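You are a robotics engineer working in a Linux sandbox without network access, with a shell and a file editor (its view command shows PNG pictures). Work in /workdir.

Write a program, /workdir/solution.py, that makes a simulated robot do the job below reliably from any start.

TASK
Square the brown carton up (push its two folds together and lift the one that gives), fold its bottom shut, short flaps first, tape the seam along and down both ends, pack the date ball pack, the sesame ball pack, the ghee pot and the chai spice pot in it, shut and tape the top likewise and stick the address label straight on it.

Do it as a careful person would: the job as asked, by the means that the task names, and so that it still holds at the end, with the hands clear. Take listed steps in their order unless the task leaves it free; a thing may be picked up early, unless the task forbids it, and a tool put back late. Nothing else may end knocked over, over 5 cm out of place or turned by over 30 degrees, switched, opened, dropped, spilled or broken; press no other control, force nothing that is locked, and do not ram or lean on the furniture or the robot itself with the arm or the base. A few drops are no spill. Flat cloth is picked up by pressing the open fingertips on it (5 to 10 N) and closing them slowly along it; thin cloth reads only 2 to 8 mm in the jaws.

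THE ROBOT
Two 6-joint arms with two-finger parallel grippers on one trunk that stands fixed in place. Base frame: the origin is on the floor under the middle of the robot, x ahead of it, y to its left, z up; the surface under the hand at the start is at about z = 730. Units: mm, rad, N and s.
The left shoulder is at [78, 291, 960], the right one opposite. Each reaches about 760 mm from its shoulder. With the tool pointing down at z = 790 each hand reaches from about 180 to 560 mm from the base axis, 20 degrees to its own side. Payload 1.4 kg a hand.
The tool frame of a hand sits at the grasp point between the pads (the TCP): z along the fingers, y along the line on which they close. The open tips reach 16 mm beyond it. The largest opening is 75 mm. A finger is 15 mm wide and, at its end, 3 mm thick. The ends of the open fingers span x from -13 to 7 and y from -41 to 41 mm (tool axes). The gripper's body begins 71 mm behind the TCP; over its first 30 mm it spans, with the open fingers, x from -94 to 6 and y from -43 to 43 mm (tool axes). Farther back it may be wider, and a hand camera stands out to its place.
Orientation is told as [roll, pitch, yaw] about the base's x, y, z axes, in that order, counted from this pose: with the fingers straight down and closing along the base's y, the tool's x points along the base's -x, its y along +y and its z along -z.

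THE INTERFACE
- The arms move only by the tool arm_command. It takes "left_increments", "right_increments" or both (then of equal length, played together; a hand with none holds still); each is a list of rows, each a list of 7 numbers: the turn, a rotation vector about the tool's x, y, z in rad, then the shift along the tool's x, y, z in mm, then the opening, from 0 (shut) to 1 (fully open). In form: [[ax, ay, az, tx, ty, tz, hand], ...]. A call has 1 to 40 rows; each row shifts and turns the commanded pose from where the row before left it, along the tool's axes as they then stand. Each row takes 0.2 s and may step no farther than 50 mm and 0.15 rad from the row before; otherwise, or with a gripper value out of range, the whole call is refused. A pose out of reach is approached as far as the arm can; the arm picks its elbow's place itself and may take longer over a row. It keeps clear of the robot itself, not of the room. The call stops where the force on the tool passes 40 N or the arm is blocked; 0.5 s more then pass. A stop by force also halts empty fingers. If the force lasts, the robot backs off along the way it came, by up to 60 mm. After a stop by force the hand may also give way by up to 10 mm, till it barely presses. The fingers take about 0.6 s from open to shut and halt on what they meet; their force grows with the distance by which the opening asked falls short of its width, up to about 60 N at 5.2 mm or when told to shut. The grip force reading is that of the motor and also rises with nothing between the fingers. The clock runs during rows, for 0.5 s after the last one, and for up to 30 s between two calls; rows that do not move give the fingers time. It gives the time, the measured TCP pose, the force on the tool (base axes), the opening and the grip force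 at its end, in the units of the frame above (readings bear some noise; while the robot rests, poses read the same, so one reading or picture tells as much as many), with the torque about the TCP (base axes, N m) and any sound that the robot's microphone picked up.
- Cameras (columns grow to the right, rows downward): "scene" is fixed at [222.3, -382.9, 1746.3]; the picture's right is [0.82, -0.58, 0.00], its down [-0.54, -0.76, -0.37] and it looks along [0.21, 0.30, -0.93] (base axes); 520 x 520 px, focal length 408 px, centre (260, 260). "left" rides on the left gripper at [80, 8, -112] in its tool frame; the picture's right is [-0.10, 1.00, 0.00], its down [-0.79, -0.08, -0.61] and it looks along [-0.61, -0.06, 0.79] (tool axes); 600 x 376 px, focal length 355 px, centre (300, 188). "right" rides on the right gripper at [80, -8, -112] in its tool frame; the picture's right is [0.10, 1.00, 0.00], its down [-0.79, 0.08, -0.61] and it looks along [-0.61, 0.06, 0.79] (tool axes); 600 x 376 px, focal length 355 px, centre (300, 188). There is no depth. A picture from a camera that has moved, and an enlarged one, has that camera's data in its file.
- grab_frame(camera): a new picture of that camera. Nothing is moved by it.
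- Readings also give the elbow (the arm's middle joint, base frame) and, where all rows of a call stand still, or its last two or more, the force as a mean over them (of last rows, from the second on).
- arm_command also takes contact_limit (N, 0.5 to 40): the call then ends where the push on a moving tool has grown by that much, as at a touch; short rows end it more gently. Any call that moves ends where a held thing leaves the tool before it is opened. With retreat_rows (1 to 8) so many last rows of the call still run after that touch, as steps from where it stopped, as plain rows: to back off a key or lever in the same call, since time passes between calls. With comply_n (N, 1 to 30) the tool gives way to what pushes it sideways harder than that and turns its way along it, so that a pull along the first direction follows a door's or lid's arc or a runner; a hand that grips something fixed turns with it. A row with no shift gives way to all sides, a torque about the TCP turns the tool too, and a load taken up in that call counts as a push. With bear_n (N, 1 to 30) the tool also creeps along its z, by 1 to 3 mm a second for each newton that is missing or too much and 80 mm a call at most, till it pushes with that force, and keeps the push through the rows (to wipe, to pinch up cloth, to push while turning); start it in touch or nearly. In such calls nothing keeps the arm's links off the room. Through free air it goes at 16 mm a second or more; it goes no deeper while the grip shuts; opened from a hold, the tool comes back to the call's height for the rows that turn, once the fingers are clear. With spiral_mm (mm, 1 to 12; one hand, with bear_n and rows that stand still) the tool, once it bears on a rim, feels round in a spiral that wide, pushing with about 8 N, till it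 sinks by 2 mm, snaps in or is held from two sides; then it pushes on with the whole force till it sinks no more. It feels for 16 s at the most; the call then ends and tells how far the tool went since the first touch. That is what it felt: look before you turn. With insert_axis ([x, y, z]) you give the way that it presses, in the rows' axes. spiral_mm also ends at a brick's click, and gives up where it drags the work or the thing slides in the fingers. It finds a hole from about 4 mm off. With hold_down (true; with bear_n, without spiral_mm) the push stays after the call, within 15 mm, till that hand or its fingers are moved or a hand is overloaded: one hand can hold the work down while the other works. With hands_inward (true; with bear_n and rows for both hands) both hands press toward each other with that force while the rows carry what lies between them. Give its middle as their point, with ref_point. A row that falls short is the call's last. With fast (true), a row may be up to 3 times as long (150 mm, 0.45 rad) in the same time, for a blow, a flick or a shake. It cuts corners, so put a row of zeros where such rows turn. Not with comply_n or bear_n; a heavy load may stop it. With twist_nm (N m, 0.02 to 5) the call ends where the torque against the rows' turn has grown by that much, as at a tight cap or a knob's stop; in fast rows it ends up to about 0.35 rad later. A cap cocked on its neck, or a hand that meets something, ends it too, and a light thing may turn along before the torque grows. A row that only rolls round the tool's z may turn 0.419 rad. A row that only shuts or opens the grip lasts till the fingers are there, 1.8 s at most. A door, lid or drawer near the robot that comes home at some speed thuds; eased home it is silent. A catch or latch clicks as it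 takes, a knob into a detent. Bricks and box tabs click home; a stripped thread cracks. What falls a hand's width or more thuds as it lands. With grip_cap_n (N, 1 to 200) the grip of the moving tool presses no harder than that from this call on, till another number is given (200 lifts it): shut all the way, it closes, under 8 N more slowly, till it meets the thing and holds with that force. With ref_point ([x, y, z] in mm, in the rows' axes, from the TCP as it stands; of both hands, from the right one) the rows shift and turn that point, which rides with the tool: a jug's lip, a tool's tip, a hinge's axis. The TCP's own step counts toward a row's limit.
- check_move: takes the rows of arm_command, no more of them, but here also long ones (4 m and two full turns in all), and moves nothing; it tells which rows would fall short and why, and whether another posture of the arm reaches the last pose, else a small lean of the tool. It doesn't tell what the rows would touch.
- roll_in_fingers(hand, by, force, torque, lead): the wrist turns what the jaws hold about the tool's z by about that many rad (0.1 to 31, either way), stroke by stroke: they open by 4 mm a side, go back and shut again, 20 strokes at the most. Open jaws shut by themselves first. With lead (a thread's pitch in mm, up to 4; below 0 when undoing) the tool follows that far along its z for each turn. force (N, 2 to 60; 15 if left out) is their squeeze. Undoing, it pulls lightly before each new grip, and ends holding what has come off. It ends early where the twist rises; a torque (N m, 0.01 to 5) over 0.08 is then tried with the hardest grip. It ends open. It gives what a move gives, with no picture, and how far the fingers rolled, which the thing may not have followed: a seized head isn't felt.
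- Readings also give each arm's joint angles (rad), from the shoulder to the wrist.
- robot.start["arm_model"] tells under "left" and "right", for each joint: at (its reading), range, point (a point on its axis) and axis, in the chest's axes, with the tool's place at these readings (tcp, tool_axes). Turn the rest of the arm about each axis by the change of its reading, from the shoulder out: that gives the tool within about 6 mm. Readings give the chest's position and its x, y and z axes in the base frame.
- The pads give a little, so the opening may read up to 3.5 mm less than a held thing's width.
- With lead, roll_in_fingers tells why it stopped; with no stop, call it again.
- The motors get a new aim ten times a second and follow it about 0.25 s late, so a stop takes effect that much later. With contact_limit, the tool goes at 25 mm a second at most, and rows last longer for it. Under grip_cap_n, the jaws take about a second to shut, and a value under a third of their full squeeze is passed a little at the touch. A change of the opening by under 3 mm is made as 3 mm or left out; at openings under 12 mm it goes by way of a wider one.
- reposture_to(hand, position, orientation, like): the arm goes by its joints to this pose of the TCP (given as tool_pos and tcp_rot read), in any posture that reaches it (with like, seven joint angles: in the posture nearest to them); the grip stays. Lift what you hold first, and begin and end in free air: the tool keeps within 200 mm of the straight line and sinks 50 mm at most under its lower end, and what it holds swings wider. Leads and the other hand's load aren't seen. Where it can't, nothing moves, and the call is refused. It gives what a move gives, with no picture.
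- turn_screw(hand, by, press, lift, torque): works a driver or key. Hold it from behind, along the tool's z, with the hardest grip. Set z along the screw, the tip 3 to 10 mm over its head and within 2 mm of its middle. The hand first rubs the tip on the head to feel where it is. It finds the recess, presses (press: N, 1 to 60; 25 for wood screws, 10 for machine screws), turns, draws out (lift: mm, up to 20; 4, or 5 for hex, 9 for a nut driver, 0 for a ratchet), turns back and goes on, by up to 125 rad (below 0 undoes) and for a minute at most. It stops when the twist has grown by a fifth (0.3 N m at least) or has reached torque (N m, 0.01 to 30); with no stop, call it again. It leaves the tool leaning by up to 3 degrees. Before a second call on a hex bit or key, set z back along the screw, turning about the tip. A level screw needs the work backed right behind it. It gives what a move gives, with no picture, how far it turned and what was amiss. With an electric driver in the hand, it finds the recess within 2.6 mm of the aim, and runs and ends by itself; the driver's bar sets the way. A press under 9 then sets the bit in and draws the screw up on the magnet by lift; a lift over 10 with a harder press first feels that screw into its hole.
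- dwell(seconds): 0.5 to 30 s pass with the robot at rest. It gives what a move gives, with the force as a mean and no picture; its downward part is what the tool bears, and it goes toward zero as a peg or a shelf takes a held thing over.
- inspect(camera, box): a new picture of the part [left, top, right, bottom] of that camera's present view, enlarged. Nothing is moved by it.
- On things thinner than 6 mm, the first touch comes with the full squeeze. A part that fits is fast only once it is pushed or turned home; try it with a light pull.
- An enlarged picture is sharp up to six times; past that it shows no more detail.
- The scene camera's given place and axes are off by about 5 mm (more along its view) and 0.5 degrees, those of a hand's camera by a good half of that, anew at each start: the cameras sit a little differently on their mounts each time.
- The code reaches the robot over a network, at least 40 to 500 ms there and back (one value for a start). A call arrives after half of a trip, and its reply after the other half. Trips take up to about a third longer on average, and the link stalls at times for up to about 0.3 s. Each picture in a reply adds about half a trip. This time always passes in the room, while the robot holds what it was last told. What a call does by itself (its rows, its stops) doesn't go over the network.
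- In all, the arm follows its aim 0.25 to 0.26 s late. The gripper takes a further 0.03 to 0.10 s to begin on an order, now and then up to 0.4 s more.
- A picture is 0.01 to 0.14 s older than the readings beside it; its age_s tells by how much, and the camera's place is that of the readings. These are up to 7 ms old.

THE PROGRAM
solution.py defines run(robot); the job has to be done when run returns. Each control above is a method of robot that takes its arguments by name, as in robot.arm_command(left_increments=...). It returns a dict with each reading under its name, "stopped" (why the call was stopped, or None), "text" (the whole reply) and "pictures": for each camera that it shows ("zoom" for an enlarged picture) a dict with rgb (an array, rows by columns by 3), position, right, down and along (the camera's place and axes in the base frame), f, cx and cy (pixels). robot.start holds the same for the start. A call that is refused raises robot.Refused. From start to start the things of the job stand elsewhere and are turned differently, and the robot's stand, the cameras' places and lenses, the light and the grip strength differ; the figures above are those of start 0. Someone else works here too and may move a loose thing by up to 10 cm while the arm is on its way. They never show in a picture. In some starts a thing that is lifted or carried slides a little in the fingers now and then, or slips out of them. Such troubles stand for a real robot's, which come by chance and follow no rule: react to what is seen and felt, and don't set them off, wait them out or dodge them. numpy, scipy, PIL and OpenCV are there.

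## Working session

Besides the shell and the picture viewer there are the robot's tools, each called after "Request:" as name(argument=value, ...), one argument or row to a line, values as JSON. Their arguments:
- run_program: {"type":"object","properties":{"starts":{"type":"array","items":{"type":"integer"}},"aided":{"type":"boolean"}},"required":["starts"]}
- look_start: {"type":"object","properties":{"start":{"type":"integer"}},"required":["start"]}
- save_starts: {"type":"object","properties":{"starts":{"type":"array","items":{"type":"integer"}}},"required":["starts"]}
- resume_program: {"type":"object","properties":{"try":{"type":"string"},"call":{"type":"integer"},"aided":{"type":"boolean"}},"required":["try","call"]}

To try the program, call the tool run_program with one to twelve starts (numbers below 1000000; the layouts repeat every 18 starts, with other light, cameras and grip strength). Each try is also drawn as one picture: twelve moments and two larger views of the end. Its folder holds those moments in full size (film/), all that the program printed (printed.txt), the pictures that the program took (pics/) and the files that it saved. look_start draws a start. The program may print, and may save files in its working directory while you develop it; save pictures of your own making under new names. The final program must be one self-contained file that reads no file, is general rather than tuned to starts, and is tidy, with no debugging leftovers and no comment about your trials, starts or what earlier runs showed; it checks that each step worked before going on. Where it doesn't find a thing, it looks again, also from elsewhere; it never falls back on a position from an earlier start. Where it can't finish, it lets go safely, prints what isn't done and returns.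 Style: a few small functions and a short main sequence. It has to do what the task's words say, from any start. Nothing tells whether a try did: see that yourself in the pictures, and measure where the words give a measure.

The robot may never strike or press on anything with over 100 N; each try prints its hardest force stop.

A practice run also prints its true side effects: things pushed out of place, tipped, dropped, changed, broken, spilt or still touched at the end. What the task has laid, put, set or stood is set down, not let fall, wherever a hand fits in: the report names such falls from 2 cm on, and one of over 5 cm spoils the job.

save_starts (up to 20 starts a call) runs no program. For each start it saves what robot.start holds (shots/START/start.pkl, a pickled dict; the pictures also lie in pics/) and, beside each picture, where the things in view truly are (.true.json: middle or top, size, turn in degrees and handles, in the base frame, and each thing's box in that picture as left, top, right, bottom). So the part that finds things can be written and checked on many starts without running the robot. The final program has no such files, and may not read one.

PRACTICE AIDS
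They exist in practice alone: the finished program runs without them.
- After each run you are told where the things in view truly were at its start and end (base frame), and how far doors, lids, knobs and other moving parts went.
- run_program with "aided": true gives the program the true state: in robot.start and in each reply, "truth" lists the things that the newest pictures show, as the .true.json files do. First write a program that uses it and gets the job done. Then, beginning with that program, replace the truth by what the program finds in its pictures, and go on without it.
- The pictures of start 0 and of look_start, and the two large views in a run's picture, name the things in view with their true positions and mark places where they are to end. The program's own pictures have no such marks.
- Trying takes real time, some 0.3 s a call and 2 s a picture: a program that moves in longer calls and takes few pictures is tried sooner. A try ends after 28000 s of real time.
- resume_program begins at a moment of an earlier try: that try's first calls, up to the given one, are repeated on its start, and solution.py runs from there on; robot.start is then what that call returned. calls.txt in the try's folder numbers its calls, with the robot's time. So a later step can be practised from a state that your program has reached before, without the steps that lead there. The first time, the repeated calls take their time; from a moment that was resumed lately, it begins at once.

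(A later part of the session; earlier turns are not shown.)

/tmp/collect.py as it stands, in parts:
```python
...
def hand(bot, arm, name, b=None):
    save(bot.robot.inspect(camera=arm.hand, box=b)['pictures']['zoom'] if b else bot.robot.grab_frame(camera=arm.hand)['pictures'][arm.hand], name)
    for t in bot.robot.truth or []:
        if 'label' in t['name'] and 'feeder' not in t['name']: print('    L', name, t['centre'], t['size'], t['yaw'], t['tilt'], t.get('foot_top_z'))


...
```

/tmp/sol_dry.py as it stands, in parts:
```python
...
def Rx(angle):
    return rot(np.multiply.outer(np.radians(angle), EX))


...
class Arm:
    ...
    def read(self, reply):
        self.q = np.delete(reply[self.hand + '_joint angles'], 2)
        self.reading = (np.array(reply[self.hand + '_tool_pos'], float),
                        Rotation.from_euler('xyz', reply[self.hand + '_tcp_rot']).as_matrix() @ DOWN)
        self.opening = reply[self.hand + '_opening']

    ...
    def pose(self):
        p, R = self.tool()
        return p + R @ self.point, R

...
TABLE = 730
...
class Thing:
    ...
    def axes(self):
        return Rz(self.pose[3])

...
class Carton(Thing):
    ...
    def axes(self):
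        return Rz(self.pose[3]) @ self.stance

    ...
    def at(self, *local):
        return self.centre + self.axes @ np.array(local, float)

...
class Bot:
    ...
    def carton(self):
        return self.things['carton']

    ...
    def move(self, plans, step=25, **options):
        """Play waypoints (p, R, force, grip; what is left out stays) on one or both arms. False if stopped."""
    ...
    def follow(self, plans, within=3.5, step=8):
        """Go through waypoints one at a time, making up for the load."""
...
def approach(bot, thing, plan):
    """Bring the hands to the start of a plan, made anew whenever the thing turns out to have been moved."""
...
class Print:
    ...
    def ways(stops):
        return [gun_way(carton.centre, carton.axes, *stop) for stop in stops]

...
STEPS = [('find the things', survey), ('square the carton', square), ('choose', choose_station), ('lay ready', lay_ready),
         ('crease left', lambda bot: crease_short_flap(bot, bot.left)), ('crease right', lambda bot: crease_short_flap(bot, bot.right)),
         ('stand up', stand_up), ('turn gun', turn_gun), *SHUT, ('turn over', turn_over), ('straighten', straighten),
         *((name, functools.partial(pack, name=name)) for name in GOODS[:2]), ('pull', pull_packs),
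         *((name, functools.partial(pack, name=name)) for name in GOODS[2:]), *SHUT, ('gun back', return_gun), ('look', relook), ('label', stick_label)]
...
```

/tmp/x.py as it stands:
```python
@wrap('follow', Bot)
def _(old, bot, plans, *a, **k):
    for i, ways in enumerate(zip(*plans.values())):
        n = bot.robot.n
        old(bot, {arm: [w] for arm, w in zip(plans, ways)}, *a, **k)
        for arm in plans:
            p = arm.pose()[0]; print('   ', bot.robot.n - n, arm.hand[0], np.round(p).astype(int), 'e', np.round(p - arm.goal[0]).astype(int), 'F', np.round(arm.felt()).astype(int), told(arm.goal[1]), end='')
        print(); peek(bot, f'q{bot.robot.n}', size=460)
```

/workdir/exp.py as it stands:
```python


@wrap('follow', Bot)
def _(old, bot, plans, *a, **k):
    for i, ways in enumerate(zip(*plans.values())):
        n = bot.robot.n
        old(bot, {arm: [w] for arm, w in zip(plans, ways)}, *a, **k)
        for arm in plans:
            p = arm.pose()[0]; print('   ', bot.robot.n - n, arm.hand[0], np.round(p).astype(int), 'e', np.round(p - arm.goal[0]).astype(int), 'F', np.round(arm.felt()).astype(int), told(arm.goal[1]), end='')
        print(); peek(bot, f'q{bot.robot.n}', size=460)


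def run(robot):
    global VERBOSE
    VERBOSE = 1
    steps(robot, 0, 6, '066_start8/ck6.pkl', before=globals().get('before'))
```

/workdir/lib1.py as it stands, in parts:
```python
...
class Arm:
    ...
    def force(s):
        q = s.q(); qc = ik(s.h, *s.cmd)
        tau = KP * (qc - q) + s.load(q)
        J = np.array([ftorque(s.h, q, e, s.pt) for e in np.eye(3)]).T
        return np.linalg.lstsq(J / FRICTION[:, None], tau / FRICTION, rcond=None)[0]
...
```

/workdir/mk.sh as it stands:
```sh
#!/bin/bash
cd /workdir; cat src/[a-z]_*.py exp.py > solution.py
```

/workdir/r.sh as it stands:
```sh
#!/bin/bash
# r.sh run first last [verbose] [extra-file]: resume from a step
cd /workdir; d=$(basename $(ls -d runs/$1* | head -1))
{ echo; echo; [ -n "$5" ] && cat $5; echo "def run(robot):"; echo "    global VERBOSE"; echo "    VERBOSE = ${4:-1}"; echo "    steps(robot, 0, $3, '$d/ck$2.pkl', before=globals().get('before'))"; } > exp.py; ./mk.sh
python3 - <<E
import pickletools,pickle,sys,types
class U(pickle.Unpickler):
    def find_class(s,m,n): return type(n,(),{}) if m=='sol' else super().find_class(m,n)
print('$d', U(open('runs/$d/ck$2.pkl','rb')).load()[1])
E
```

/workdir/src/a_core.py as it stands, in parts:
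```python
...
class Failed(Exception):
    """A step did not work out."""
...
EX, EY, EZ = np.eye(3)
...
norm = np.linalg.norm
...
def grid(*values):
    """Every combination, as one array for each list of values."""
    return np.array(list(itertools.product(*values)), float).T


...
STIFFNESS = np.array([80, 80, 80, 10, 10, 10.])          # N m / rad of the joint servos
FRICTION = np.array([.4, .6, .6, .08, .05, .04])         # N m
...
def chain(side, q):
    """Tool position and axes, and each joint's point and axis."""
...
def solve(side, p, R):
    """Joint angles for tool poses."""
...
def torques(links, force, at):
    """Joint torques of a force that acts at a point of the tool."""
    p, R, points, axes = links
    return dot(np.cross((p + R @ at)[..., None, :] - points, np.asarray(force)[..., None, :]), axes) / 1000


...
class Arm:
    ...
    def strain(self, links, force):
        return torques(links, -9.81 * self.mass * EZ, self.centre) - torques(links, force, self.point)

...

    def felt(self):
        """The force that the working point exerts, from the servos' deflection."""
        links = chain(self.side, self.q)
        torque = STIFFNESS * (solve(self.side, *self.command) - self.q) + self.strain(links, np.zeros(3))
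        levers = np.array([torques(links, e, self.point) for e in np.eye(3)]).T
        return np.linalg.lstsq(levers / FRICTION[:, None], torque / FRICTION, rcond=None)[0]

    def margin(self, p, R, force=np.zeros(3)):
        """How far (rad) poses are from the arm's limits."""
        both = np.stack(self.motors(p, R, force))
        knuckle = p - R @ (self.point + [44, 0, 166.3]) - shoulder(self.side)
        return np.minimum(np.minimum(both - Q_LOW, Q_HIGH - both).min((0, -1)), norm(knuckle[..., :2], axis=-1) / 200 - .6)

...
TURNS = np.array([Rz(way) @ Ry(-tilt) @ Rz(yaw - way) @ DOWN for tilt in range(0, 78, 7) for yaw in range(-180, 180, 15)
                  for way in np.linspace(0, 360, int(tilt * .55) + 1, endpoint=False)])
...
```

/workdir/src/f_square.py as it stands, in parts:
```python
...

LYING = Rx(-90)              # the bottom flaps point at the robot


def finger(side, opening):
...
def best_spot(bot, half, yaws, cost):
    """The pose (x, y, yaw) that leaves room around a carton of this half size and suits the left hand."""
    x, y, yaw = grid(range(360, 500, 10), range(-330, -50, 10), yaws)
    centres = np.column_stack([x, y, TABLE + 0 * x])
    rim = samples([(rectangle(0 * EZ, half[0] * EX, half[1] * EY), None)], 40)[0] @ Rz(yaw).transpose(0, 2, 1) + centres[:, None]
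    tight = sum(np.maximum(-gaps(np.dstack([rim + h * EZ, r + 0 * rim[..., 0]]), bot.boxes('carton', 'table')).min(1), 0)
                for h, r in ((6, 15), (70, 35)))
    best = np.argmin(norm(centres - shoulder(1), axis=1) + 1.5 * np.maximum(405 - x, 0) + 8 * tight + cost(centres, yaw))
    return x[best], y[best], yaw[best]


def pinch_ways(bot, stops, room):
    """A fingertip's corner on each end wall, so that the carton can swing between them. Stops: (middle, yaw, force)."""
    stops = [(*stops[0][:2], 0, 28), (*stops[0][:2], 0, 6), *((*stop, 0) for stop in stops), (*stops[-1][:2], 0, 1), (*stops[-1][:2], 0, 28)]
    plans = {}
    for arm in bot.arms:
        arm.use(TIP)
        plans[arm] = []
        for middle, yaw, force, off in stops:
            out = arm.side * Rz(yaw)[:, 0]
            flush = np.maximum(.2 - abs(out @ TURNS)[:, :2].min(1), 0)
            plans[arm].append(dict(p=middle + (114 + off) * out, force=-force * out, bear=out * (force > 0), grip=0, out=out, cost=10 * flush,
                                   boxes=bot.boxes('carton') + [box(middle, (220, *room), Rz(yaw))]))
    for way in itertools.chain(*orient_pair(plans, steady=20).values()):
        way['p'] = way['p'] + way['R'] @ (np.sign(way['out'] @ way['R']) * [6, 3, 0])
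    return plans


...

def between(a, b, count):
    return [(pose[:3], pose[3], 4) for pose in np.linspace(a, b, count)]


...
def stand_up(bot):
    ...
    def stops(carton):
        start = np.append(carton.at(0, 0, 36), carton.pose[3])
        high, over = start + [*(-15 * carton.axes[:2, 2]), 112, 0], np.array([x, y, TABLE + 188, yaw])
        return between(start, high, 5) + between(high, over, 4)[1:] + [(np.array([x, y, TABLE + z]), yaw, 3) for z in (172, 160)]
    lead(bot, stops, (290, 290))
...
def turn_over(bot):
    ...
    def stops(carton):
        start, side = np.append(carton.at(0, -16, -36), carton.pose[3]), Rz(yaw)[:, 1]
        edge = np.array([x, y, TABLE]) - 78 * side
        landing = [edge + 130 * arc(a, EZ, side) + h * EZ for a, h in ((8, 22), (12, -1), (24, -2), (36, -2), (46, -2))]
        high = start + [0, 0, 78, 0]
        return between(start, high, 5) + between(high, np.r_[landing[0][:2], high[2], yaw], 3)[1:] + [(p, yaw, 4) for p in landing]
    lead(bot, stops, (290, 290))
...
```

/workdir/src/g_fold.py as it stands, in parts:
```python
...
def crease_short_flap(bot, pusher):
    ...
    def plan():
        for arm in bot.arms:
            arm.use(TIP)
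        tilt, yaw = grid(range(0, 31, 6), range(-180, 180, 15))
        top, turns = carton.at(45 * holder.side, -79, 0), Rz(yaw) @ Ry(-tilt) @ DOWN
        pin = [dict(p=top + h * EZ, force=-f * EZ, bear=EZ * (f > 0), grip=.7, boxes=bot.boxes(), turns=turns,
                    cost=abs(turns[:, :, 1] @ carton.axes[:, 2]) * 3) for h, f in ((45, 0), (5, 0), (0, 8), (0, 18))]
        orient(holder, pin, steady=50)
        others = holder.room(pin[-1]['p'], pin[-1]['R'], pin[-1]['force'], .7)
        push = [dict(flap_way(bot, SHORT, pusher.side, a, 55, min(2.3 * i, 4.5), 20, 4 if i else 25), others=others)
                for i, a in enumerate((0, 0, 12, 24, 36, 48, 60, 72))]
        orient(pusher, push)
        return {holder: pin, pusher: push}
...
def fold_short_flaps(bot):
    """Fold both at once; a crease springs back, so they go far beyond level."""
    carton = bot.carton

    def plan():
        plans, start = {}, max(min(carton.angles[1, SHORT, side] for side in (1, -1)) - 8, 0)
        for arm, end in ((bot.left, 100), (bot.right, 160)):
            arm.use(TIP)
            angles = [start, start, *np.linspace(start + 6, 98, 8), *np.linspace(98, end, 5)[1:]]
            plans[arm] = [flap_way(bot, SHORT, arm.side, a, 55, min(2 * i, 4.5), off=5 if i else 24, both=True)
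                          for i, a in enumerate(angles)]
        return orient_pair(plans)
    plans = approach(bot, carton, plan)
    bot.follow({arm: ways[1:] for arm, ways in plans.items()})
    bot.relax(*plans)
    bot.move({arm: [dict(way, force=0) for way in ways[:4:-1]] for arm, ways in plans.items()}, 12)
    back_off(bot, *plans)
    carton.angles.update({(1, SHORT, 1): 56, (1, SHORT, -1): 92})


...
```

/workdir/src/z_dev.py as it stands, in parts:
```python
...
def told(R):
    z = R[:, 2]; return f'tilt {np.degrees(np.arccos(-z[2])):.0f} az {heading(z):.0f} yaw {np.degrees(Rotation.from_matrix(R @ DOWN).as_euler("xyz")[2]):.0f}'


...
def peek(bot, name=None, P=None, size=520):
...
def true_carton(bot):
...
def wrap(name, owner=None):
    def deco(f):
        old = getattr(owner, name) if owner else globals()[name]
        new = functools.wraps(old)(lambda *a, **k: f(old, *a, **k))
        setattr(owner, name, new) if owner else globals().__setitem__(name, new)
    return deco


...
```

View /workdir/v/a.png

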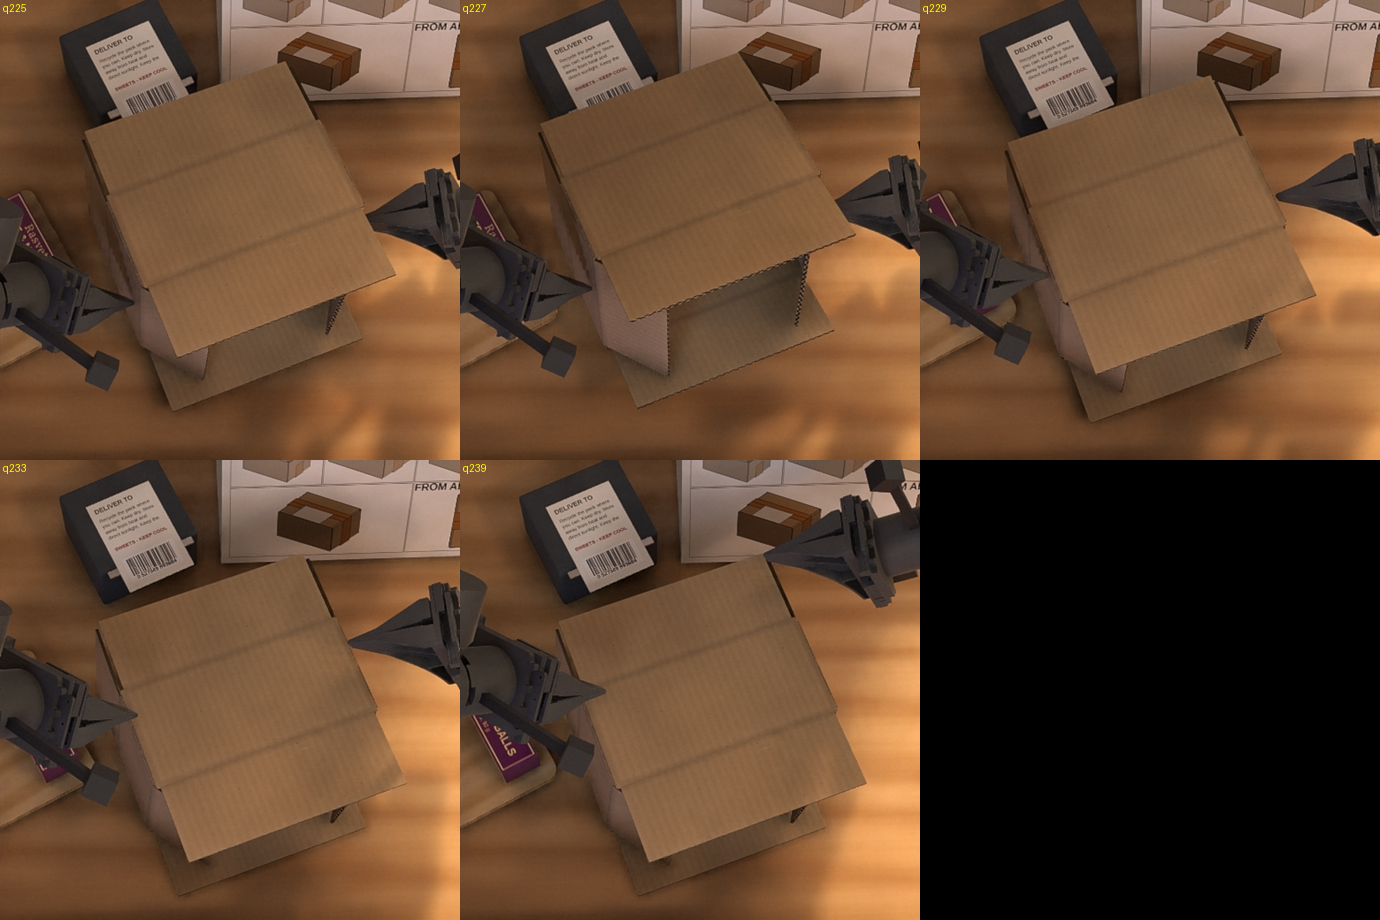

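```bash
cd /workdir; python3 - <<'EOF'
s=open('src/f_square.py').read()
s=s.replace("return [(pose[:3], pose[3], 4) for pose","return [(pose[:3], pose[3], PINCH) for pose")
s=s.replace("[(p, yaw, 4) for p in landing]","[(p, yaw, PINCH) for p in landing]")
s=s.replace("yaw, 3) for z in (172, 160)]","yaw, 6) for z in (172, 160)]")
s=s.replace("LYING = Rx(-90)              # the bottom flaps point at the robot\n","LYING = Rx(-90)              # the bottom flaps point at the robot\nPINCH = 9\n")
open('src/f_square.py','w').write(s)
EOF
./r.sh 066 6 6 1 /tmp/x.py; cat /tmp/dry_all.txt
```

```text
066_start8 211
=== layout 0
#14 tape @181 t570 cpu 8 m 0.03l[452  78 922] s -7l[449  26 911] g 19 <<< rips 0 snaps 0
#29 tape @422 t1092 cpu 8 m 0.19 s 2 g -1l[463  88 869] <<< rips 0 snaps 0
END 34 @ 553
station [440. -60. 130.] real 82
=== layout 1
#14 tape @181 t572 cpu 7 m -0.10l[476   7 932] s -15l[460 -57 911] g 22 <<< rips 0 snaps 0
#18 date ball pack @267 t653 cpu 1 m 0.14 s -24l[417  58 774] g 6l[423  88 845] <<<
#29 tape @421 t1080 cpu 8 m 0.03l[ 282  404 1010] s -13l[442 -27 837] g 1l[462  39 867] <<< rips 0 snaps 0
END 34 @ 552
station [ 420. -110.  121.] real 82
=== layout 2
#4 crease left @46 t157 cpu 3 m 0.15 s -8l[291 -23 794] g 23 <<<
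END 34 @ 556
station [ 440. -120.  130.] real 79
=== layout 3
#1 square the carton @2 t87 cpu 1 m 0.19 s -13r[ 262 -468  742] g 55 <<<
#4 crease left @50 t164 cpu 3 m 0.18 s -13l[ 271 -157  794] g 13 <<<
#18 date ball pack @272 t658 cpu 1 m 0.23 s -11l[ 447 -252  884] g 35 <<<
#19 sesame ball pack @291 t695 cpu 1 m 0.31 s -11l[ 485 -223  884] g 22 <<<
#20 pull @310 t715 cpu 0 m 0.07 s -15l[ 471 -244  758] g 24 <<<
END 34 @ 558
station [ 430. -190.  127.] real 77
=== layout 4
#1 square the carton @2 t89 cpu 1 m 0.05r[ 476 -311  963] s -10r[ 528 -387  741] g 54 <<<
END 34 @ 553
station [440. -80. 130.] real 83
=== layout 5
#14 tape @182 t573 cpu 7 m 0.03l[452  78 922] s -7l[449  26 911] g 19 <<< rips 0 snaps 0
  FAILED the date ball pack does not stay in its place ['pack:1496', 'approach:846']
    280  l [536.4 141.  812.9] e [-0.  0.  0.] [ 0.  0. -0.] F [  3.6  -4.7 -11.4] o 62.0
    280  r [ -31.8 -527.1  970. ] e [0.  0.1 0. ] [ 0. -0.  0.] F [ 0.  0. -0.] o 0
#18 date ball pack @268 t639 cpu 2 m -0.18l[536 141 813] s 999 g 33 <<<
station [440. -60. 130.] real 50
=== layout 6
#20 pull @306 t696 cpu 0 m 0.21 s -9l[ 471 -194  758] g 42 <<<
END 34 @ 555
station [ 430. -140.  127.] real 75
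=== layout 7
#14 tape @184 t571 cpu 8 m 0.03l[452  78 922] s -7l[449  26 911] g 19 <<< rips 0 snaps 0
#29 tape @425 t1085 cpu 9 m 0.19 s 2 g -1l[463  88 869] <<< rips 0 snaps 0
END 34 @ 556
station [440. -60. 130.] real 85
=== layout 9
#1 square the carton @2 t90 cpu 1 m 0.12 s -8r[ 480 -502  741] g 55 <<<
END 34 @ 554
station [ 440. -100.  130.] real 78
=== layout 10
#0 survey @0 t7 cpu 0 m 0.04l[ 209  463 1011] s 999 g 0l[226 481 988] <<<
#14 tape @181 t567 cpu 7 m 0.03l[452  78 922] s -7l[449  26 911] g 19 <<< rips 0 snaps 0
  FAILED the date ball pack does not stay in its place ['pack:1496', 'approach:846']
    280  l [557.  188.8 823.9] e [-0.  0.  0.] [ 0.  0. -0.] F [  3.3  -4.1 -10.6] o 62.0
    280  r [ -31.8 -527.1  970. ] e [0.  0.1 0. ] [ 0. -0.  0.] F [ 0.  0. -0.] o 0
#18 date ball pack @268 t633 cpu 2 m -0.18l[557 189 824] s 999 g 36 <<<
station [440. -60. 130.] real 48
=== layout 11
#5 crease right @66 t207 cpu 3 m 0.20 s 1 g -0r[ 412 -193  938] <<<
#9 look @140 t338 cpu 0 m 0.02r[ 481 -245  976] s 999 g 21 <<<
#20 pull @307 t719 cpu 0 m 0.23 s -9l[ 484 -182  758] g 45 <<<
#33 label @504 t1259 cpu 6 m 0.15 s -9l[533 -21 809] g 22 <<<
END 34 @ 556
station [ 440. -130.  130.] real 79
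=== layout 12
#14 tape @182 t574 cpu 8 m 0.03l[452  78 922] s -7l[449  26 911] g 19 <<< rips 0 snaps 0
#29 tape @423 t1091 cpu 9 m 0.19 s 2 g -1l[463  88 869] <<< rips 0 snaps 0
END 34 @ 554
station [440. -60. 130.] real 89
=== layout 13
END 34 @ 554
station [440. -90. 130.] real 79
=== layout 14
#1 square the carton @2 t91 cpu 1 m -0.10r[ 534 -243  968] s 11 g 54 <<<
#14 tape @180 t574 cpu 7 m 0.03l[452  78 922] s -7l[449  26 911] g 19 <<< rips 0 snaps 0
#29 tape @421 t1093 cpu 8 m 0.19 s 2 g -1l[463  88 869] <<< rips 0 snaps 0
END 34 @ 552
station [440. -60. 130.] real 75
=== layout 15
#14 tape @181 t571 cpu 8 m 0.03l[452  78 922] s -7l[449  26 911] g 19 <<< rips 0 snaps 0
#29 tape @423 t1096 cpu 7 m 0.19 s 2 g -1l[463  88 869] <<< rips 0 snaps 0
END 34 @ 554
station [440. -60. 130.] real 76
=== layout 16
  FAILED the carton does not stay in its place ['crease_short_flap:1210', 'approach:846']
    82  l [ 350.4 -120.3  897. ] e [-0.1  0.1  0. ] [ 0.  0. -0.] F [  5.7  -4.6 -12.6] o 52.5
    82  r [ 357.2 -403.1  794. ] e [-0.  0. -0.] [0. 0. 0.] F [ 0.  0. -0.] o 0
#5 crease right @66 t192 cpu 9 m -0.18l[ 350 -120  897] s 999 g 15 <<<
station [ 470. -230.  127.] real 16
=== layout 17
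#1 square the carton @2 t91 cpu 1 m 0.00r[ 488 -349  964] s 8 g 62 <<<
#18 date ball pack @267 t652 cpu 1 m 0.15 s -11l[ 454 -265  781] g 34 <<<
#19 sesame ball pack @286 t688 cpu 1 m 0.15 s -11l[ 498 -232  781] g 28 <<<
  FAILED a hand is held up ['pull_packs:1524', 'follow:706']
    315  l [ 486.4 -262.3  758.2] e [-14.3  18.4   0.2] [ 0.  0. -0.] F [  5.2  -7.8 -11. ] o 56.0
    315  r [ -31.8 -527.1  970. ] e [0.  0.1 0. ] [ 0. -0.  0.] F [ 0.  0. -0.] o 0
#20 pull @305 t704 cpu 1 m -0.18l[ 501 -281  758] s -8l[ 501 -281  758] g 16 <<<
station [ 440. -200.  127.] real 46
```

Request:
resume_program(
  try="066_start8",
  call=211,
  aided=true,
)

```text
start 8: the program ran to its end; ended at 542 s after 58 calls; force stops 0; side effects: post carton left bottom is still touched; picture: runs/068_start8/film.png
truly, at the start (base frame, mm): brown carton middle [397.0, -88.0, 732.0], turned -104.0 degrees; date ball pack middle [422.0, 142.0, 761.0], turned -153.0 degrees; brown carton inside top [354.0, -77.0, 808.0], turned -104.0 degrees; sesame ball pack middle [383.0, 217.0, 761.0], turned -153.0 degrees; ghee pot middle [380.0, 322.0, 763.0], turned -153.0 degrees; chai spice pot middle [300.0, 281.0, 761.0], turned -153.0 degrees; address label middle [612.0, 22.0, 805.0], turned -66.0 degrees; order board middle [376.0, 231.0, 736.0], turned -153.0 degrees; brown carton front bottom flap middle [311.0, -66.0, 732.0], turned to 0.0 degrees (shut 90.0, open 0.0); brown carton left bottom flap middle [323.0, -33.0, 738.0], turned to 0.0 degrees (shut 90.0, open 0.0); brown carton left wall middle [405.0, -54.0, 738.0], turned to 2.0 degrees (shut 90.0, open 0.0); brown carton back bottom flap middle [273.0, -211.0, 741.0], turned to 0.0 degrees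 (shut 90.0, open 0.0); brown carton back wall middle [360.0, -233.0, 741.0], turned to 178.0 degrees (shut 90.0, open 0.0); brown carton left top flap middle [488.0, -75.0, 738.0], turned to 0.0 degrees (shut 90.0, open 0.0); brown carton front top flap middle [483.0, -110.0, 732.0], turned to 0.0 degrees (shut 90.0, open 0.0); brown carton back top flap middle [446.0, -255.0, 741.0], turned to 0.0 degrees (shut 90.0, open 0.0)
truly, at the end (base frame, mm): brown carton middle [350.0, -76.0, 856.0], turned -59.0 degrees; date ball pack middle [422.0, 142.0, 761.0], turned -153.0 degrees; brown carton inside top [416.0, -36.0, 901.0], turned -59.0 degrees; sesame ball pack middle [364.0, 251.0, 761.0], turned -152.0 degrees; chai spice pot middle [300.0, 281.0, 761.0], turned -153.0 degrees; address label middle [612.0, 22.0, 805.0], turned -66.0 degrees; brown carton left bottom flap middle [378.0, 24.0, 896.0], turned to 100.2 degrees (shut 90.0, open 0.0); brown carton left wall middle [360.0, 57.0, 856.0], turned to 87.4 degrees (shut 90.0, open 0.0); brown carton right wall middle [475.0, -135.0, 857.0], turned to 87.4 degrees (shut 90.0, open 0.0); brown carton right bottom flap middle [465.0, -118.0, 936.0], turned to 32.3 degrees (shut 90.0, open 0.0); brown carton back bottom flap middle [485.0, -3.0, 945.0], turned to -0.7 degrees (shut 90.0, open 0.0); brown carton front bottom flap middle [349.0, -76.0, 945.0], turned to -1.4 degrees (shut 90.0, open 0.0); brown carton back wall middle [485.0, -3.0, 856.0], turned to 92.6 degrees (shut 90.0, open 0.0); brown carton right top flap middle [474.0, -135.0, 772.0], turned to 0.3 degrees (shut 90.0, open 0.0); brown carton left top flap middle [361.0, 56.0, 772.0], turned to 0.9 degrees (shut 90.0, open 0.0);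 brown carton back top flap middle [485.0, -3.0, 768.0], turned to -0.5 degrees (shut 90.0, open 0.0)
truly, parts that move: brown carton front bottom flap turns from 90 (shut) to 0 (open) degrees: 0 at the start, -8.1 to 0 on the way, -1.4 at the end; brown carton left bottom flap turns from 90 (shut) to 0 (open) degrees: 0 at the start, 0 to 119 on the way, 100.2 at the end; brown carton left wall turns from 90 (shut) to 0 (open) degrees: 2 at the start, 2 to 87.4 on the way, 87.4 at the end; brown carton back bottom flap turns from 90 (shut) to 0 (open) degrees: 0 at the start, -5.1 to 0 on the way, -0.7 at the end; brown carton back wall turns from 90 (shut) to 0 (open) degrees: 178 at the start, 92.6 to 178 on the way, 92.6 at the end; brown carton left top flap turns from 90 (shut) to 0 (open) degrees: 0 at the start, 0 to 1.1 on the way, 0.9 at the end; brown carton front top flap turns from 90 (shut) to 0 (open) degrees: 0 at the start, 0 to 1.1 on the way, 1.1 at the end; brown carton back top flap turns from 90 (shut) to 0 (open) degrees: 0 at the start, -0.5 to 0 on the way, -0.5 at the end
28 c[415 -68 837] d[ -1 -10  28] r[-6  9  3] w82.8 up[38 32 -2 -2] dn[1 -0 ? ?]
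    4 l [345  31 862] e [-1 -5  1] F [  3 -10  -1] tilt 42 az -60 yaw 53    4 r [ 414 -192  859] e [-1 -1  0] F [-2 10 -1] tilt 63 az 93 yaw -93
  T 234 q233 c[422 -67 864] d[ -2 -17  55] r[-12  21   5] w78.5 up[38 32 -6 -4] dn[1 -0 ? ?]
    2 l [350  35 887] e [ 1 -2 -2] F [ 2 -6  2] tilt 42 az -60 yaw 53    2 r [ 418 -188  890] e [-1  2  2] F [-1  9 -2] tilt 63 az 93 yaw -93
  T 237 q236 c[426 -64 884] d[  0 -21  75] r[-19  34   5] w77.6 up[38 32 -7 -5] dn[1 -0 ? ?]
    4 l [368   1 933] e [ 15 -36  15] F [ 3 -5 -7] tilt 42 az -60 yaw 53    4 r [ 416 -170  918] e [-6 18  2] F [ 2  3 -2] tilt 63 az 93 yaw -93
  T 242 q241 c[408 -58 856] d[12 -7 47] r[-36  83  10] w82.9 up[56 32 -7 -2] dn[1 -0 ? ?]
    4 l [379  -6 922] e [ 22 -43   5] F [  3  -8 -11] tilt 42 az -60 yaw 53    4 r [ 450 -163  917] e [-5 15  3] F [ 1  4 -3] tilt 63 az 93 yaw -93
  T 247 q246 c[425 -58 856] d[  6 -22  47] r[ 41 -81  15] w84.3 up[1 -0 ? ?] dn[67 36 -1 -8]
    4 l [394  -5 916] e [ 31 -39   1] F [  1  -9 -11] tilt 42 az -60 yaw 53    4 r [ 478 -153  915] e [-9 13  2] F [ 3  7 -5] tilt 63 az 93 yaw -93
  T 252 q251 c[440 -54 856] d[  5 -38  47] r[ 42 -80  17] w86.4 up[1 -0 ? ?] dn[75 38 -1 -4]
    1 l [404 -10 916] e [ 34 -40   2] F [  2  -9 -12] tilt 42 az -60 yaw 53    1 r [ 512 -142  913] e [-6 11  1] F [ 2  7 -4] tilt 63 az 93 yaw -93
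  T 254 q253 c[452 -57 856] d[ -1 -48  47] r[-43  79  18] w86.2 up[75 37 -5 -2] dn[1 -0 ? ?]
    4 l [408 -14 905] e [ 38 -44   7] F [  4 -16 -20] tilt 42 az -60 yaw 53    4 r [ 517 -147  909] e [ 0  6 12] F [-1  4 -9] tilt 63 az 93 yaw -93
  T 259 q258 c[456 -61 856] d[ -5 -51  47] r[ 42 -80  17] w86.6 up[1 -0 ? ?] dn[79 37 -3 -5]
    4 l [409 -19 887] e [ 40 -49   0] F [  2 -12 -18] tilt 42 az -60 yaw 53    4 r [ 522 -152  899] e [ 4  0 14] F [  0   6 -18] tilt 63 az 93 yaw -93
  T 264 q263 c[460 -63 856] d[ -9 -54  47] r[ 42 -80  16] w87.3 up[1 -0 ? ?] dn[105 35 -1 -1]
  !! 268 stopped in row 1 (left hand): the arm was blocked (hand on something outside); the commanded pose is now the measured one
  FAILED a hand is held up ['stand_up:1138', 'lead:1108', 'follow:706']
    268  l [378.3  19.2 900.2] e [0. 0. 0.] [0. 0. 0.] F [ 0.1 -0.1 -0.1] o 0.0
    268  r [ 517.3 -153.2  881.4] e [0. 0. 0.] [0. 0. 0.] F [-0.3  0.1  0. ] o 0.0
#6 stand up @211 t542 cpu 14 m 0.20 s 8 g 23 
  T 269 s6 c[417 -39 856] d[ 26 -20  47] r[ 36 -83  10] w87.4 up[1 0 ? ?] dn[100 32 -1 -1]
```

```bash
cd /workdir; python3 - <<'EOF'
s=open('src/a_core.py').read()
old=s[s.index("    def felt(self):"):s.index("    def margin(self")]
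new='''    def effort(self, *ways):
        """The servos' torques beyond the load, and those of a newton along each of these ways; in units of joint friction."""
        links = chain(self.side, self.q)
        torque = STIFFNESS * (solve(self.side, *self.command) - self.q) + self.strain(links, np.zeros(3))
        return np.column_stack([torque, *(torques(links, way, self.point) for way in ways)]) / FRICTION[:, None]

    def felt(self):
        """The force that the working point exerts."""
        effort = self.effort(EX, EY, EZ)
        return np.linalg.lstsq(effort[:, 1:], effort[:, 0], rcond=None)[0]

'''
s=s.replace(old,new)
open('src/a_core.py','w').write(s)

s=open('src/f_square.py').read()
s=s.replace("PINCH = 9\n","PINCH = 5\n")
s=s.replace("out=out, cost=10 * flush,","out=out, cost=10 * flush + 3 * np.maximum(abs(TURNS[:, :, 2] @ out) - .6, 0),")
old=s[s.index("    bot.follow({arm: ways[1:] for arm, ways in plans.items()})\n\n\ndef between"):s.index("def between")]
new='''    bot.follow({arm: ways[1:2] for arm, ways in plans.items()}, 1.5)
    gain = 1
    for pair in list(zip(*plans.values()))[2:]:
        wanted = norm(pair[0]['force'])
        for _ in range(3):
            if not bot.move({arm: [dict(way, force=gain * way['force'])] for arm, way in zip(plans, pair)}, 6):
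                raise Failed('a hand is held up')
            torque, lever = np.vstack([arm.effort(-way['out']) for arm, way in zip(plans, pair)]).T
            short = wanted - torque @ lever / (lever @ lever)
            print('   pinch', wanted, round(short, 1), round(gain, 2), round(norm(bot.left.pose()[0] - bot.right.pose()[0])))
            if not wanted or abs(short) < 1:
                break
            gain = np.clip(gain + short / wanted, .3, 1.8)


'''
s=s.replace(old,new)
s=s.replace("carton.at(0, 0, 36), carton.pose[3])","carton.at(0, 0, 28), carton.pose[3])")
s=s.replace("[*(-15 * carton.axes[:2, 2]), 112, 0], np.array([x, y, TABLE + 188, yaw])","[*(-15 * carton.axes[:2, 2]), 108, 0], np.array([x, y, TABLE + 184, yaw])")
s=s.replace("yaw, 6) for z in (172, 160)]","yaw, 4) for z in (166, 154)]")
s=s.replace("range(-330, -50, 10)","range(-330, -95, 10)")
open('src/f_square.py','w').write(s)
s=open('src/g_fold.py').read()
s=s.replace("grid(range(0, 31, 6), range(-180, 180, 15))","grid(range(0, 55, 6), range(-180, 180, 15))")
open('src/g_fold.py','w').write(s)
EOF
cat > /tmp/x.py <<'EOF'
@wrap('move', Bot)
def _(old, bot, plans, *a, **k):
    r = old(bot, plans, *a, **k)
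    if len(plans) == 2 and bot.left.force.any():
        for arm in plans:
            p = arm.pose()[0]; print('   ', arm.hand[0], np.round(p).astype(int), 'e', np.round(p - arm.goal[0]).astype(int), 'F', np.round(arm.felt()).astype(int), told(arm.goal[1]), end='')
        print(); peek(bot, f'q{bot.robot.n}', size=460)
    return r


def before(bot):
    bot.station = np.array([440, -110, 130.])


EOF
./r.sh 066 6 6 1 /tmp/x.py
```

```text
066_start8 211
```

Request:
resume_program(
  try="066_start8",
  call=211,
  aided=true,
)

```text
start 8: the program ran to its end; ended at 543 s after 61 calls; force stops 0; side effects: none; picture: runs/069_start8/film.png
truly, at the start (base frame, mm): brown carton middle [397.0, -88.0, 732.0], turned -104.0 degrees; date ball pack middle [422.0, 142.0, 761.0], turned -153.0 degrees; brown carton inside top [354.0, -77.0, 808.0], turned -104.0 degrees; sesame ball pack middle [383.0, 217.0, 761.0], turned -153.0 degrees; ghee pot middle [380.0, 322.0, 763.0], turned -153.0 degrees; chai spice pot middle [300.0, 281.0, 761.0], turned -153.0 degrees; address label middle [612.0, 22.0, 805.0], turned -66.0 degrees; order board middle [376.0, 231.0, 736.0], turned -153.0 degrees; brown carton front bottom flap middle [311.0, -66.0, 732.0], turned to 0.0 degrees (shut 90.0, open 0.0); brown carton left bottom flap middle [323.0, -33.0, 738.0], turned to 0.0 degrees (shut 90.0, open 0.0); brown carton left wall middle [405.0, -54.0, 738.0], turned to 2.0 degrees (shut 90.0, open 0.0); brown carton back bottom flap middle [273.0, -211.0, 741.0], turned to 0.0 degrees (shut 90.0, open 0.0); brown carton back wall middle [360.0, -233.0, 741.0], turned to 178.0 degrees (shut 90.0, open 0.0); brown carton left top flap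 middle [488.0, -75.0, 738.0], turned to 0.0 degrees (shut 90.0, open 0.0); brown carton front top flap middle [483.0, -110.0, 732.0], turned to 0.0 degrees (shut 90.0, open 0.0); brown carton back top flap middle [446.0, -255.0, 741.0], turned to 0.0 degrees (shut 90.0, open 0.0)
truly, at the end (base frame, mm): brown carton middle [376.0, -152.0, 856.0], turned -49.0 degrees; date ball pack middle [422.0, 142.0, 761.0], turned -153.0 degrees; brown carton inside top [434.0, -102.0, 901.0], turned -49.0 degrees; sesame ball pack middle [364.0, 251.0, 761.0], turned -152.0 degrees; ghee pot middle [380.0, 322.0, 763.0], turned -153.0 degrees; chai spice pot middle [300.0, 281.0, 761.0], turned -153.0 degrees; address label middle [612.0, 22.0, 805.0], turned -66.0 degrees; order board middle [376.0, 231.0, 736.0], turned -153.0 degrees; brown carton left wall middle [364.0, -21.0, 856.0], turned to 86.1 degrees (shut 90.0, open 0.0)
truly, parts that move: brown carton front bottom flap turns from 90 (shut) to 0 (open) degrees: 0 at the start, -7.4 to 0 on the way, -1.4 at the end; brown carton left bottom flap turns from 90 (shut) to 0 (open) degrees: 0 at the start, 0 to 59.9 on the way, 39.3 at the end; brown carton left wall turns from 90 (shut) to 0 (open) degrees: 2 at the start, 2 to 86.1 on the way, 86.1 at the end; brown carton back bottom flap turns from 90 (shut) to 0 (open) degrees: 0 at the start, -2.7 to 0 on the way, -1.4 at the end; brown carton back wall turns from 90 (shut) to 0 (open) degrees: 178 at the start, 93.9 to 178 on the way, 93.9 at the end; brown carton left top flap turns from 90 (shut) to 0 (open) degrees: 0 at the start, 0 to 1.1 on the way, 1 at the end; brown carton front top flap turns from 90 (shut) to 0 (open) degrees: 0 at the start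, 0 to 2 on the way, 2 at the end; brown carton back top flap turns from 90 (shut) to 0 (open) degrees: 0 at the start, -0.6 to 0 on the way, -0.6 at the end
91 yaw -109
  T 250 q249 c[444 -98 856] d[-38 -27  47] r[-45  79  19] w82.2 up[44 34 -4 -2] dn[1 -0 ? ?]
   pinch 5.0 2.1 1.8 182
    l [394 -32 939] e [ 24 -12  30] F [ 3 -5 -2] tilt 42 az -74 yaw 52    r [ 496 -181  922] e [-23  22  13] F [-2  2 -1] tilt 42 az 91 yaw -109
  T 252 q251 c[444 -98 856] d[-38 -27  47] r[-45  79  19] w82.1 up[45 34 -5 -2] dn[1 -0 ? ?]
   pinch 5.0 2.3 1.8 182
    l [394 -32 939] e [ 24 -12  30] F [ 3 -5 -2] tilt 42 az -74 yaw 52    r [ 496 -181  922] e [-23  22  13] F [-2  2 -1] tilt 42 az 91 yaw -109
  T 254 q253 c[444 -98 856] d[-38 -27  47] r[-45  79  19] w82.1 up[45 34 -5 -2] dn[1 -0 ? ?]
   pinch 5.0 2.3 1.8 182
    l [396 -36 935] e [ 26 -16  44] F [ 2 -5 -4] tilt 42 az -74 yaw 52    r [ 501 -182  921] e [-18  22  30] F [ 1  3 -5] tilt 42 az 91 yaw -109
  T 256 q255 c[446 -98 856] d[-39 -28  47] r[-45  78  19] w82.2 up[50 34 -6 -2] dn[1 -0 ? ?]
   pinch 3.9999999999999996 4.7 1.8 180
    l [396 -36 936] e [ 26 -16  44] F [ 2 -5 -4] tilt 42 az -74 yaw 52    r [ 501 -182  921] e [-18  22  29] F [ 1  3 -5] tilt 42 az 91 yaw -109
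  T 258 q257 c[446 -98 856] d[-39 -28  47] r[-45  78  19] w82.2 up[50 34 -6 -2] dn[1 -0 ? ?]
   pinch 3.9999999999999996 4.8 1.8 180
    l [396 -36 936] e [ 26 -16  44] F [ 2 -5 -4] tilt 42 az -74 yaw 52    r [ 501 -182  921] e [-18  22  29] F [ 1  3 -5] tilt 42 az 91 yaw -109
  T 260 q259 c[446 -98 856] d[-39 -28  47] r[-45  78  19] w82.2 up[50 34 -6 -2] dn[1 -0 ? ?]
   pinch 3.9999999999999996 4.8 1.8 180
    l [398 -37 931] e [ 28 -17  51] F [ 3 -7 -5] tilt 42 az -74 yaw 52    r [ 503 -182  918] e [-16  21  38] F [ 1  4 -7] tilt 42 az 91 yaw -109
  T 262 q261 c[446 -98 856] d[-39 -29  47] r[-46  78  19] w82.2 up[55 36 -7 -3] dn[1 -0 ? ?]
   pinch 3.9999999999999996 4.9 1.8 179
    l [398 -37 931] e [ 28 -17  51] F [ 3 -7 -5] tilt 42 az -74 yaw 52    r [ 503 -182  918] e [-16  22  38] F [ 1  4 -7] tilt 42 az 91 yaw -109
  T 264 q263 c[446 -98 856] d[-39 -29  47] r[-46  78  19] w82.2 up[55 36 -7 -3] dn[1 -0 ? ?]
   pinch 3.9999999999999996 5.0 1.8 179
    l [398 -37 931] e [ 28 -17  51] F [ 3 -7 -5] tilt 42 az -74 yaw 52    r [ 503 -182  918] e [-16  22  38] F [ 1  4 -7] tilt 42 az 91 yaw -109
  T 266 q265 c[446 -98 856] d[-39 -29  47] r[-46  78  19] w82.2 up[55 36 -7 -3] dn[1 -0 ? ?]
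   pinch 3.9999999999999996 5.0 1.8 179
   pinch 0.0 2.2 1.8 212
   pinch 0.0 0.7 1.8 284
  see 271 carton sure 1.9 [ 432 -110  856  131] moved [-8  0  0  1]
#6 stand up @211 t541 cpu 16 m 0.24 s 8 g 25 
END 7 @ 272
```

```bash
cd /workdir; head -30 runs/069_start8/printed.txt | cut -c1-170
```

```text
  see 218 carton sure 1.4 [407 -70 809 108] moved [ 3 -2  0  1]
  T 218  c[412 -62 809] d[ 6 -7  0] r[1 1 0] w84.9 up[38 32 -1 -1] dn[1 -0 ? ?]
    l [347  36 807] e [1 0 3] F [ 2 -7 -2] tilt 42 az -74 yaw 52    r [ 417 -192  806] e [ 0 -1  1] F [ 0  6 -2] tilt 42 az 91 yaw -109
  T 224 q223 c[415 -67 809] d[ 0 -8  0] r[1 1 1] w84.9 up[38 32 -1 -1] dn[1 -0 ? -0]
   pinch 5.0 0.5 1 239
    l [348  37 828] e [-2  0 -3] F [ 1 -4  1] tilt 42 az -74 yaw 52    r [ 420 -191  831] e [ 0 -1 -1] F [-1  5 -1] tilt 42 az 91 yaw -109
  T 226 q225 c[415 -67 827] d[ 0 -9 18] r[-2  8  2] w84.9 up[38 32 -1 -1] dn[1 -0 ? -0]
   pinch 5.0 0.6 1 239
    l [352  37 855] e [-2 -1 -4] F [ 2 -4  1] tilt 42 az -74 yaw 52    r [ 424 -190  856] e [ 1 -1 -2] F [-1  5 -1] tilt 42 az 91 yaw -109
  T 228 q227 c[417 -66 848] d[  0 -11  39] r[-6 19  2] w84.9 up[38 32 -1 -1] dn[1 -0 ? ?]
   pinch 5.0 0.2 1 238
    l [354  38 881] e [-3 -1 -5] F [ 1 -3  1] tilt 42 az -74 yaw 52    r [ 428 -189  883] e [ 0  0 -2] F [-1  5 -1] tilt 42 az 91 yaw -109
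  T 230 q229 c[416 -66 868] d[  0 -10  59] r[-11  34   2] w84.9 up[38 32 -1 -1] dn[1 -0 ? ?]
   pinch 5.0 0.3 1 239
    l [365  35 918] e [ 5 -6  5] F [ 0 -3  1] tilt 42 az -74 yaw 52    r [ 427 -181  914] e [-4  6  2] F [ 0  3 -1] tilt 42 az 91 yaw -109
  T 232 q231 c[400 -74 856] d[-2  8 47] r[-32  84   5] w82.9 up[38 32 -2 -2] dn[1 -0 ? ?]
   pinch 5.0 2.3 1 224
    l [369  25 930] e [  9 -15  17] F [ 0 -1  0] tilt 42 az -74 yaw 52    r [ 419 -169  919] e [-12  17   7] F [0 1 0] tilt 42 az 91 yaw -109
  T 234 q233 c[396 -66 856] d[ 7 10 47] r[ 31 -84   4] w82.9 up[1 -0 ? ?] dn[38 32 -2 -2]
   pinch 5.0 3.8 1.47 201
    l [369  23 933] e [  8 -18  21] F [ 1 -3  0] tilt 42 az -74 yaw 52    r [ 417 -167  921] e [-14  20   8] F [0 2 0] tilt 42 az 91 yaw -109
  T 236 q235 c[395 -64 856] d[ 9 10 47] r[-31  84   4] w82.9 up[39 32 -3 -2] dn[1 -0 ? ?]
   pinch 5.0 2.9 1.8 196
    l [377   5 938] e [ 14 -17  26] F [ 1 -3  0] tilt 42 az -74 yaw 52    r [ 441 -171  923] e [-20  23  11] F [-1  2  0] tilt 42 az 91 yaw -109
  T 238 q237 c[410 -74 856] d[-5 -1 47] r[-35  83   8] w82.9 up[41 33 -3 -2] dn[1 -0 ? ?]
   pinch 5.0 3.4 1.8 188
    l [377   5 938] e [ 14 -17  26] F [ 1 -3  0] tilt 42 az -74 yaw 52    r [ 441 -171  923] e [-20  23  11] F [-1  2  0] tilt 42 az 91 yaw -109
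  T 240 q239 c[410 -74 856] d[-5 -1 47] r[-35  83   8] w82.9 up[41 33 -3 -2] dn[1 -0 ? ?]
   pinch 5.0 3.4 1.8 188
    l [377   5 938] e [ 14 -17  26] F [ 1 -3  0] tilt 42 az -74 yaw 52    r [ 441 -171  923] e [-20  23  11] F [-1  2  0] tilt 42 az 91 yaw -109
```

```bash
cd /workdir; cat > /tmp/x.py <<'EOF'
def before(bot):
    bot.station = np.array([440, -110, 130.])


def test(bot):
    def stops(carton):
        start = np.append(carton.at(0, 0, 28), carton.pose[3])
        return [((start + [*(-.14 * h * carton.axes[:2, 2]), h, 0])[:3], start[3], 5) for h in (0, 40, 76, 82, 87, 92, 96, 100, 104, 108, 115)]
    plans = approach(bot, bot.carton, lambda: pinch_ways(bot, stops(bot.carton), (290, 290)))
    bot.follow({arm: ways[1:2] for arm, ways in plans.items()}, 1.5)
    for pair in list(zip(*plans.values()))[2:-2]:
        bot.move({arm: [way] for arm, way in zip(plans, pair)}, 6)
        torque, lever = np.vstack([arm.effort(-way['out']) for arm, way in zip(plans, pair)]).T
        peek(bot, f'q{bot.robot.n}', size=460); centre, R, A, w = true_carton(bot)
        print('      ', round(torque @ lever / (lever @ lever), 1), [np.round((arm.pose()[0] + [8, 2, 0] - centre) @ R).astype(int).tolist() for arm in plans], [round(arm.pose()[0][2]) for arm in plans])


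STEPS[6] = 'test', test


EOF
./r.sh 066 6 6 1 /tmp/x.py
```

```text
066_start8 211
```

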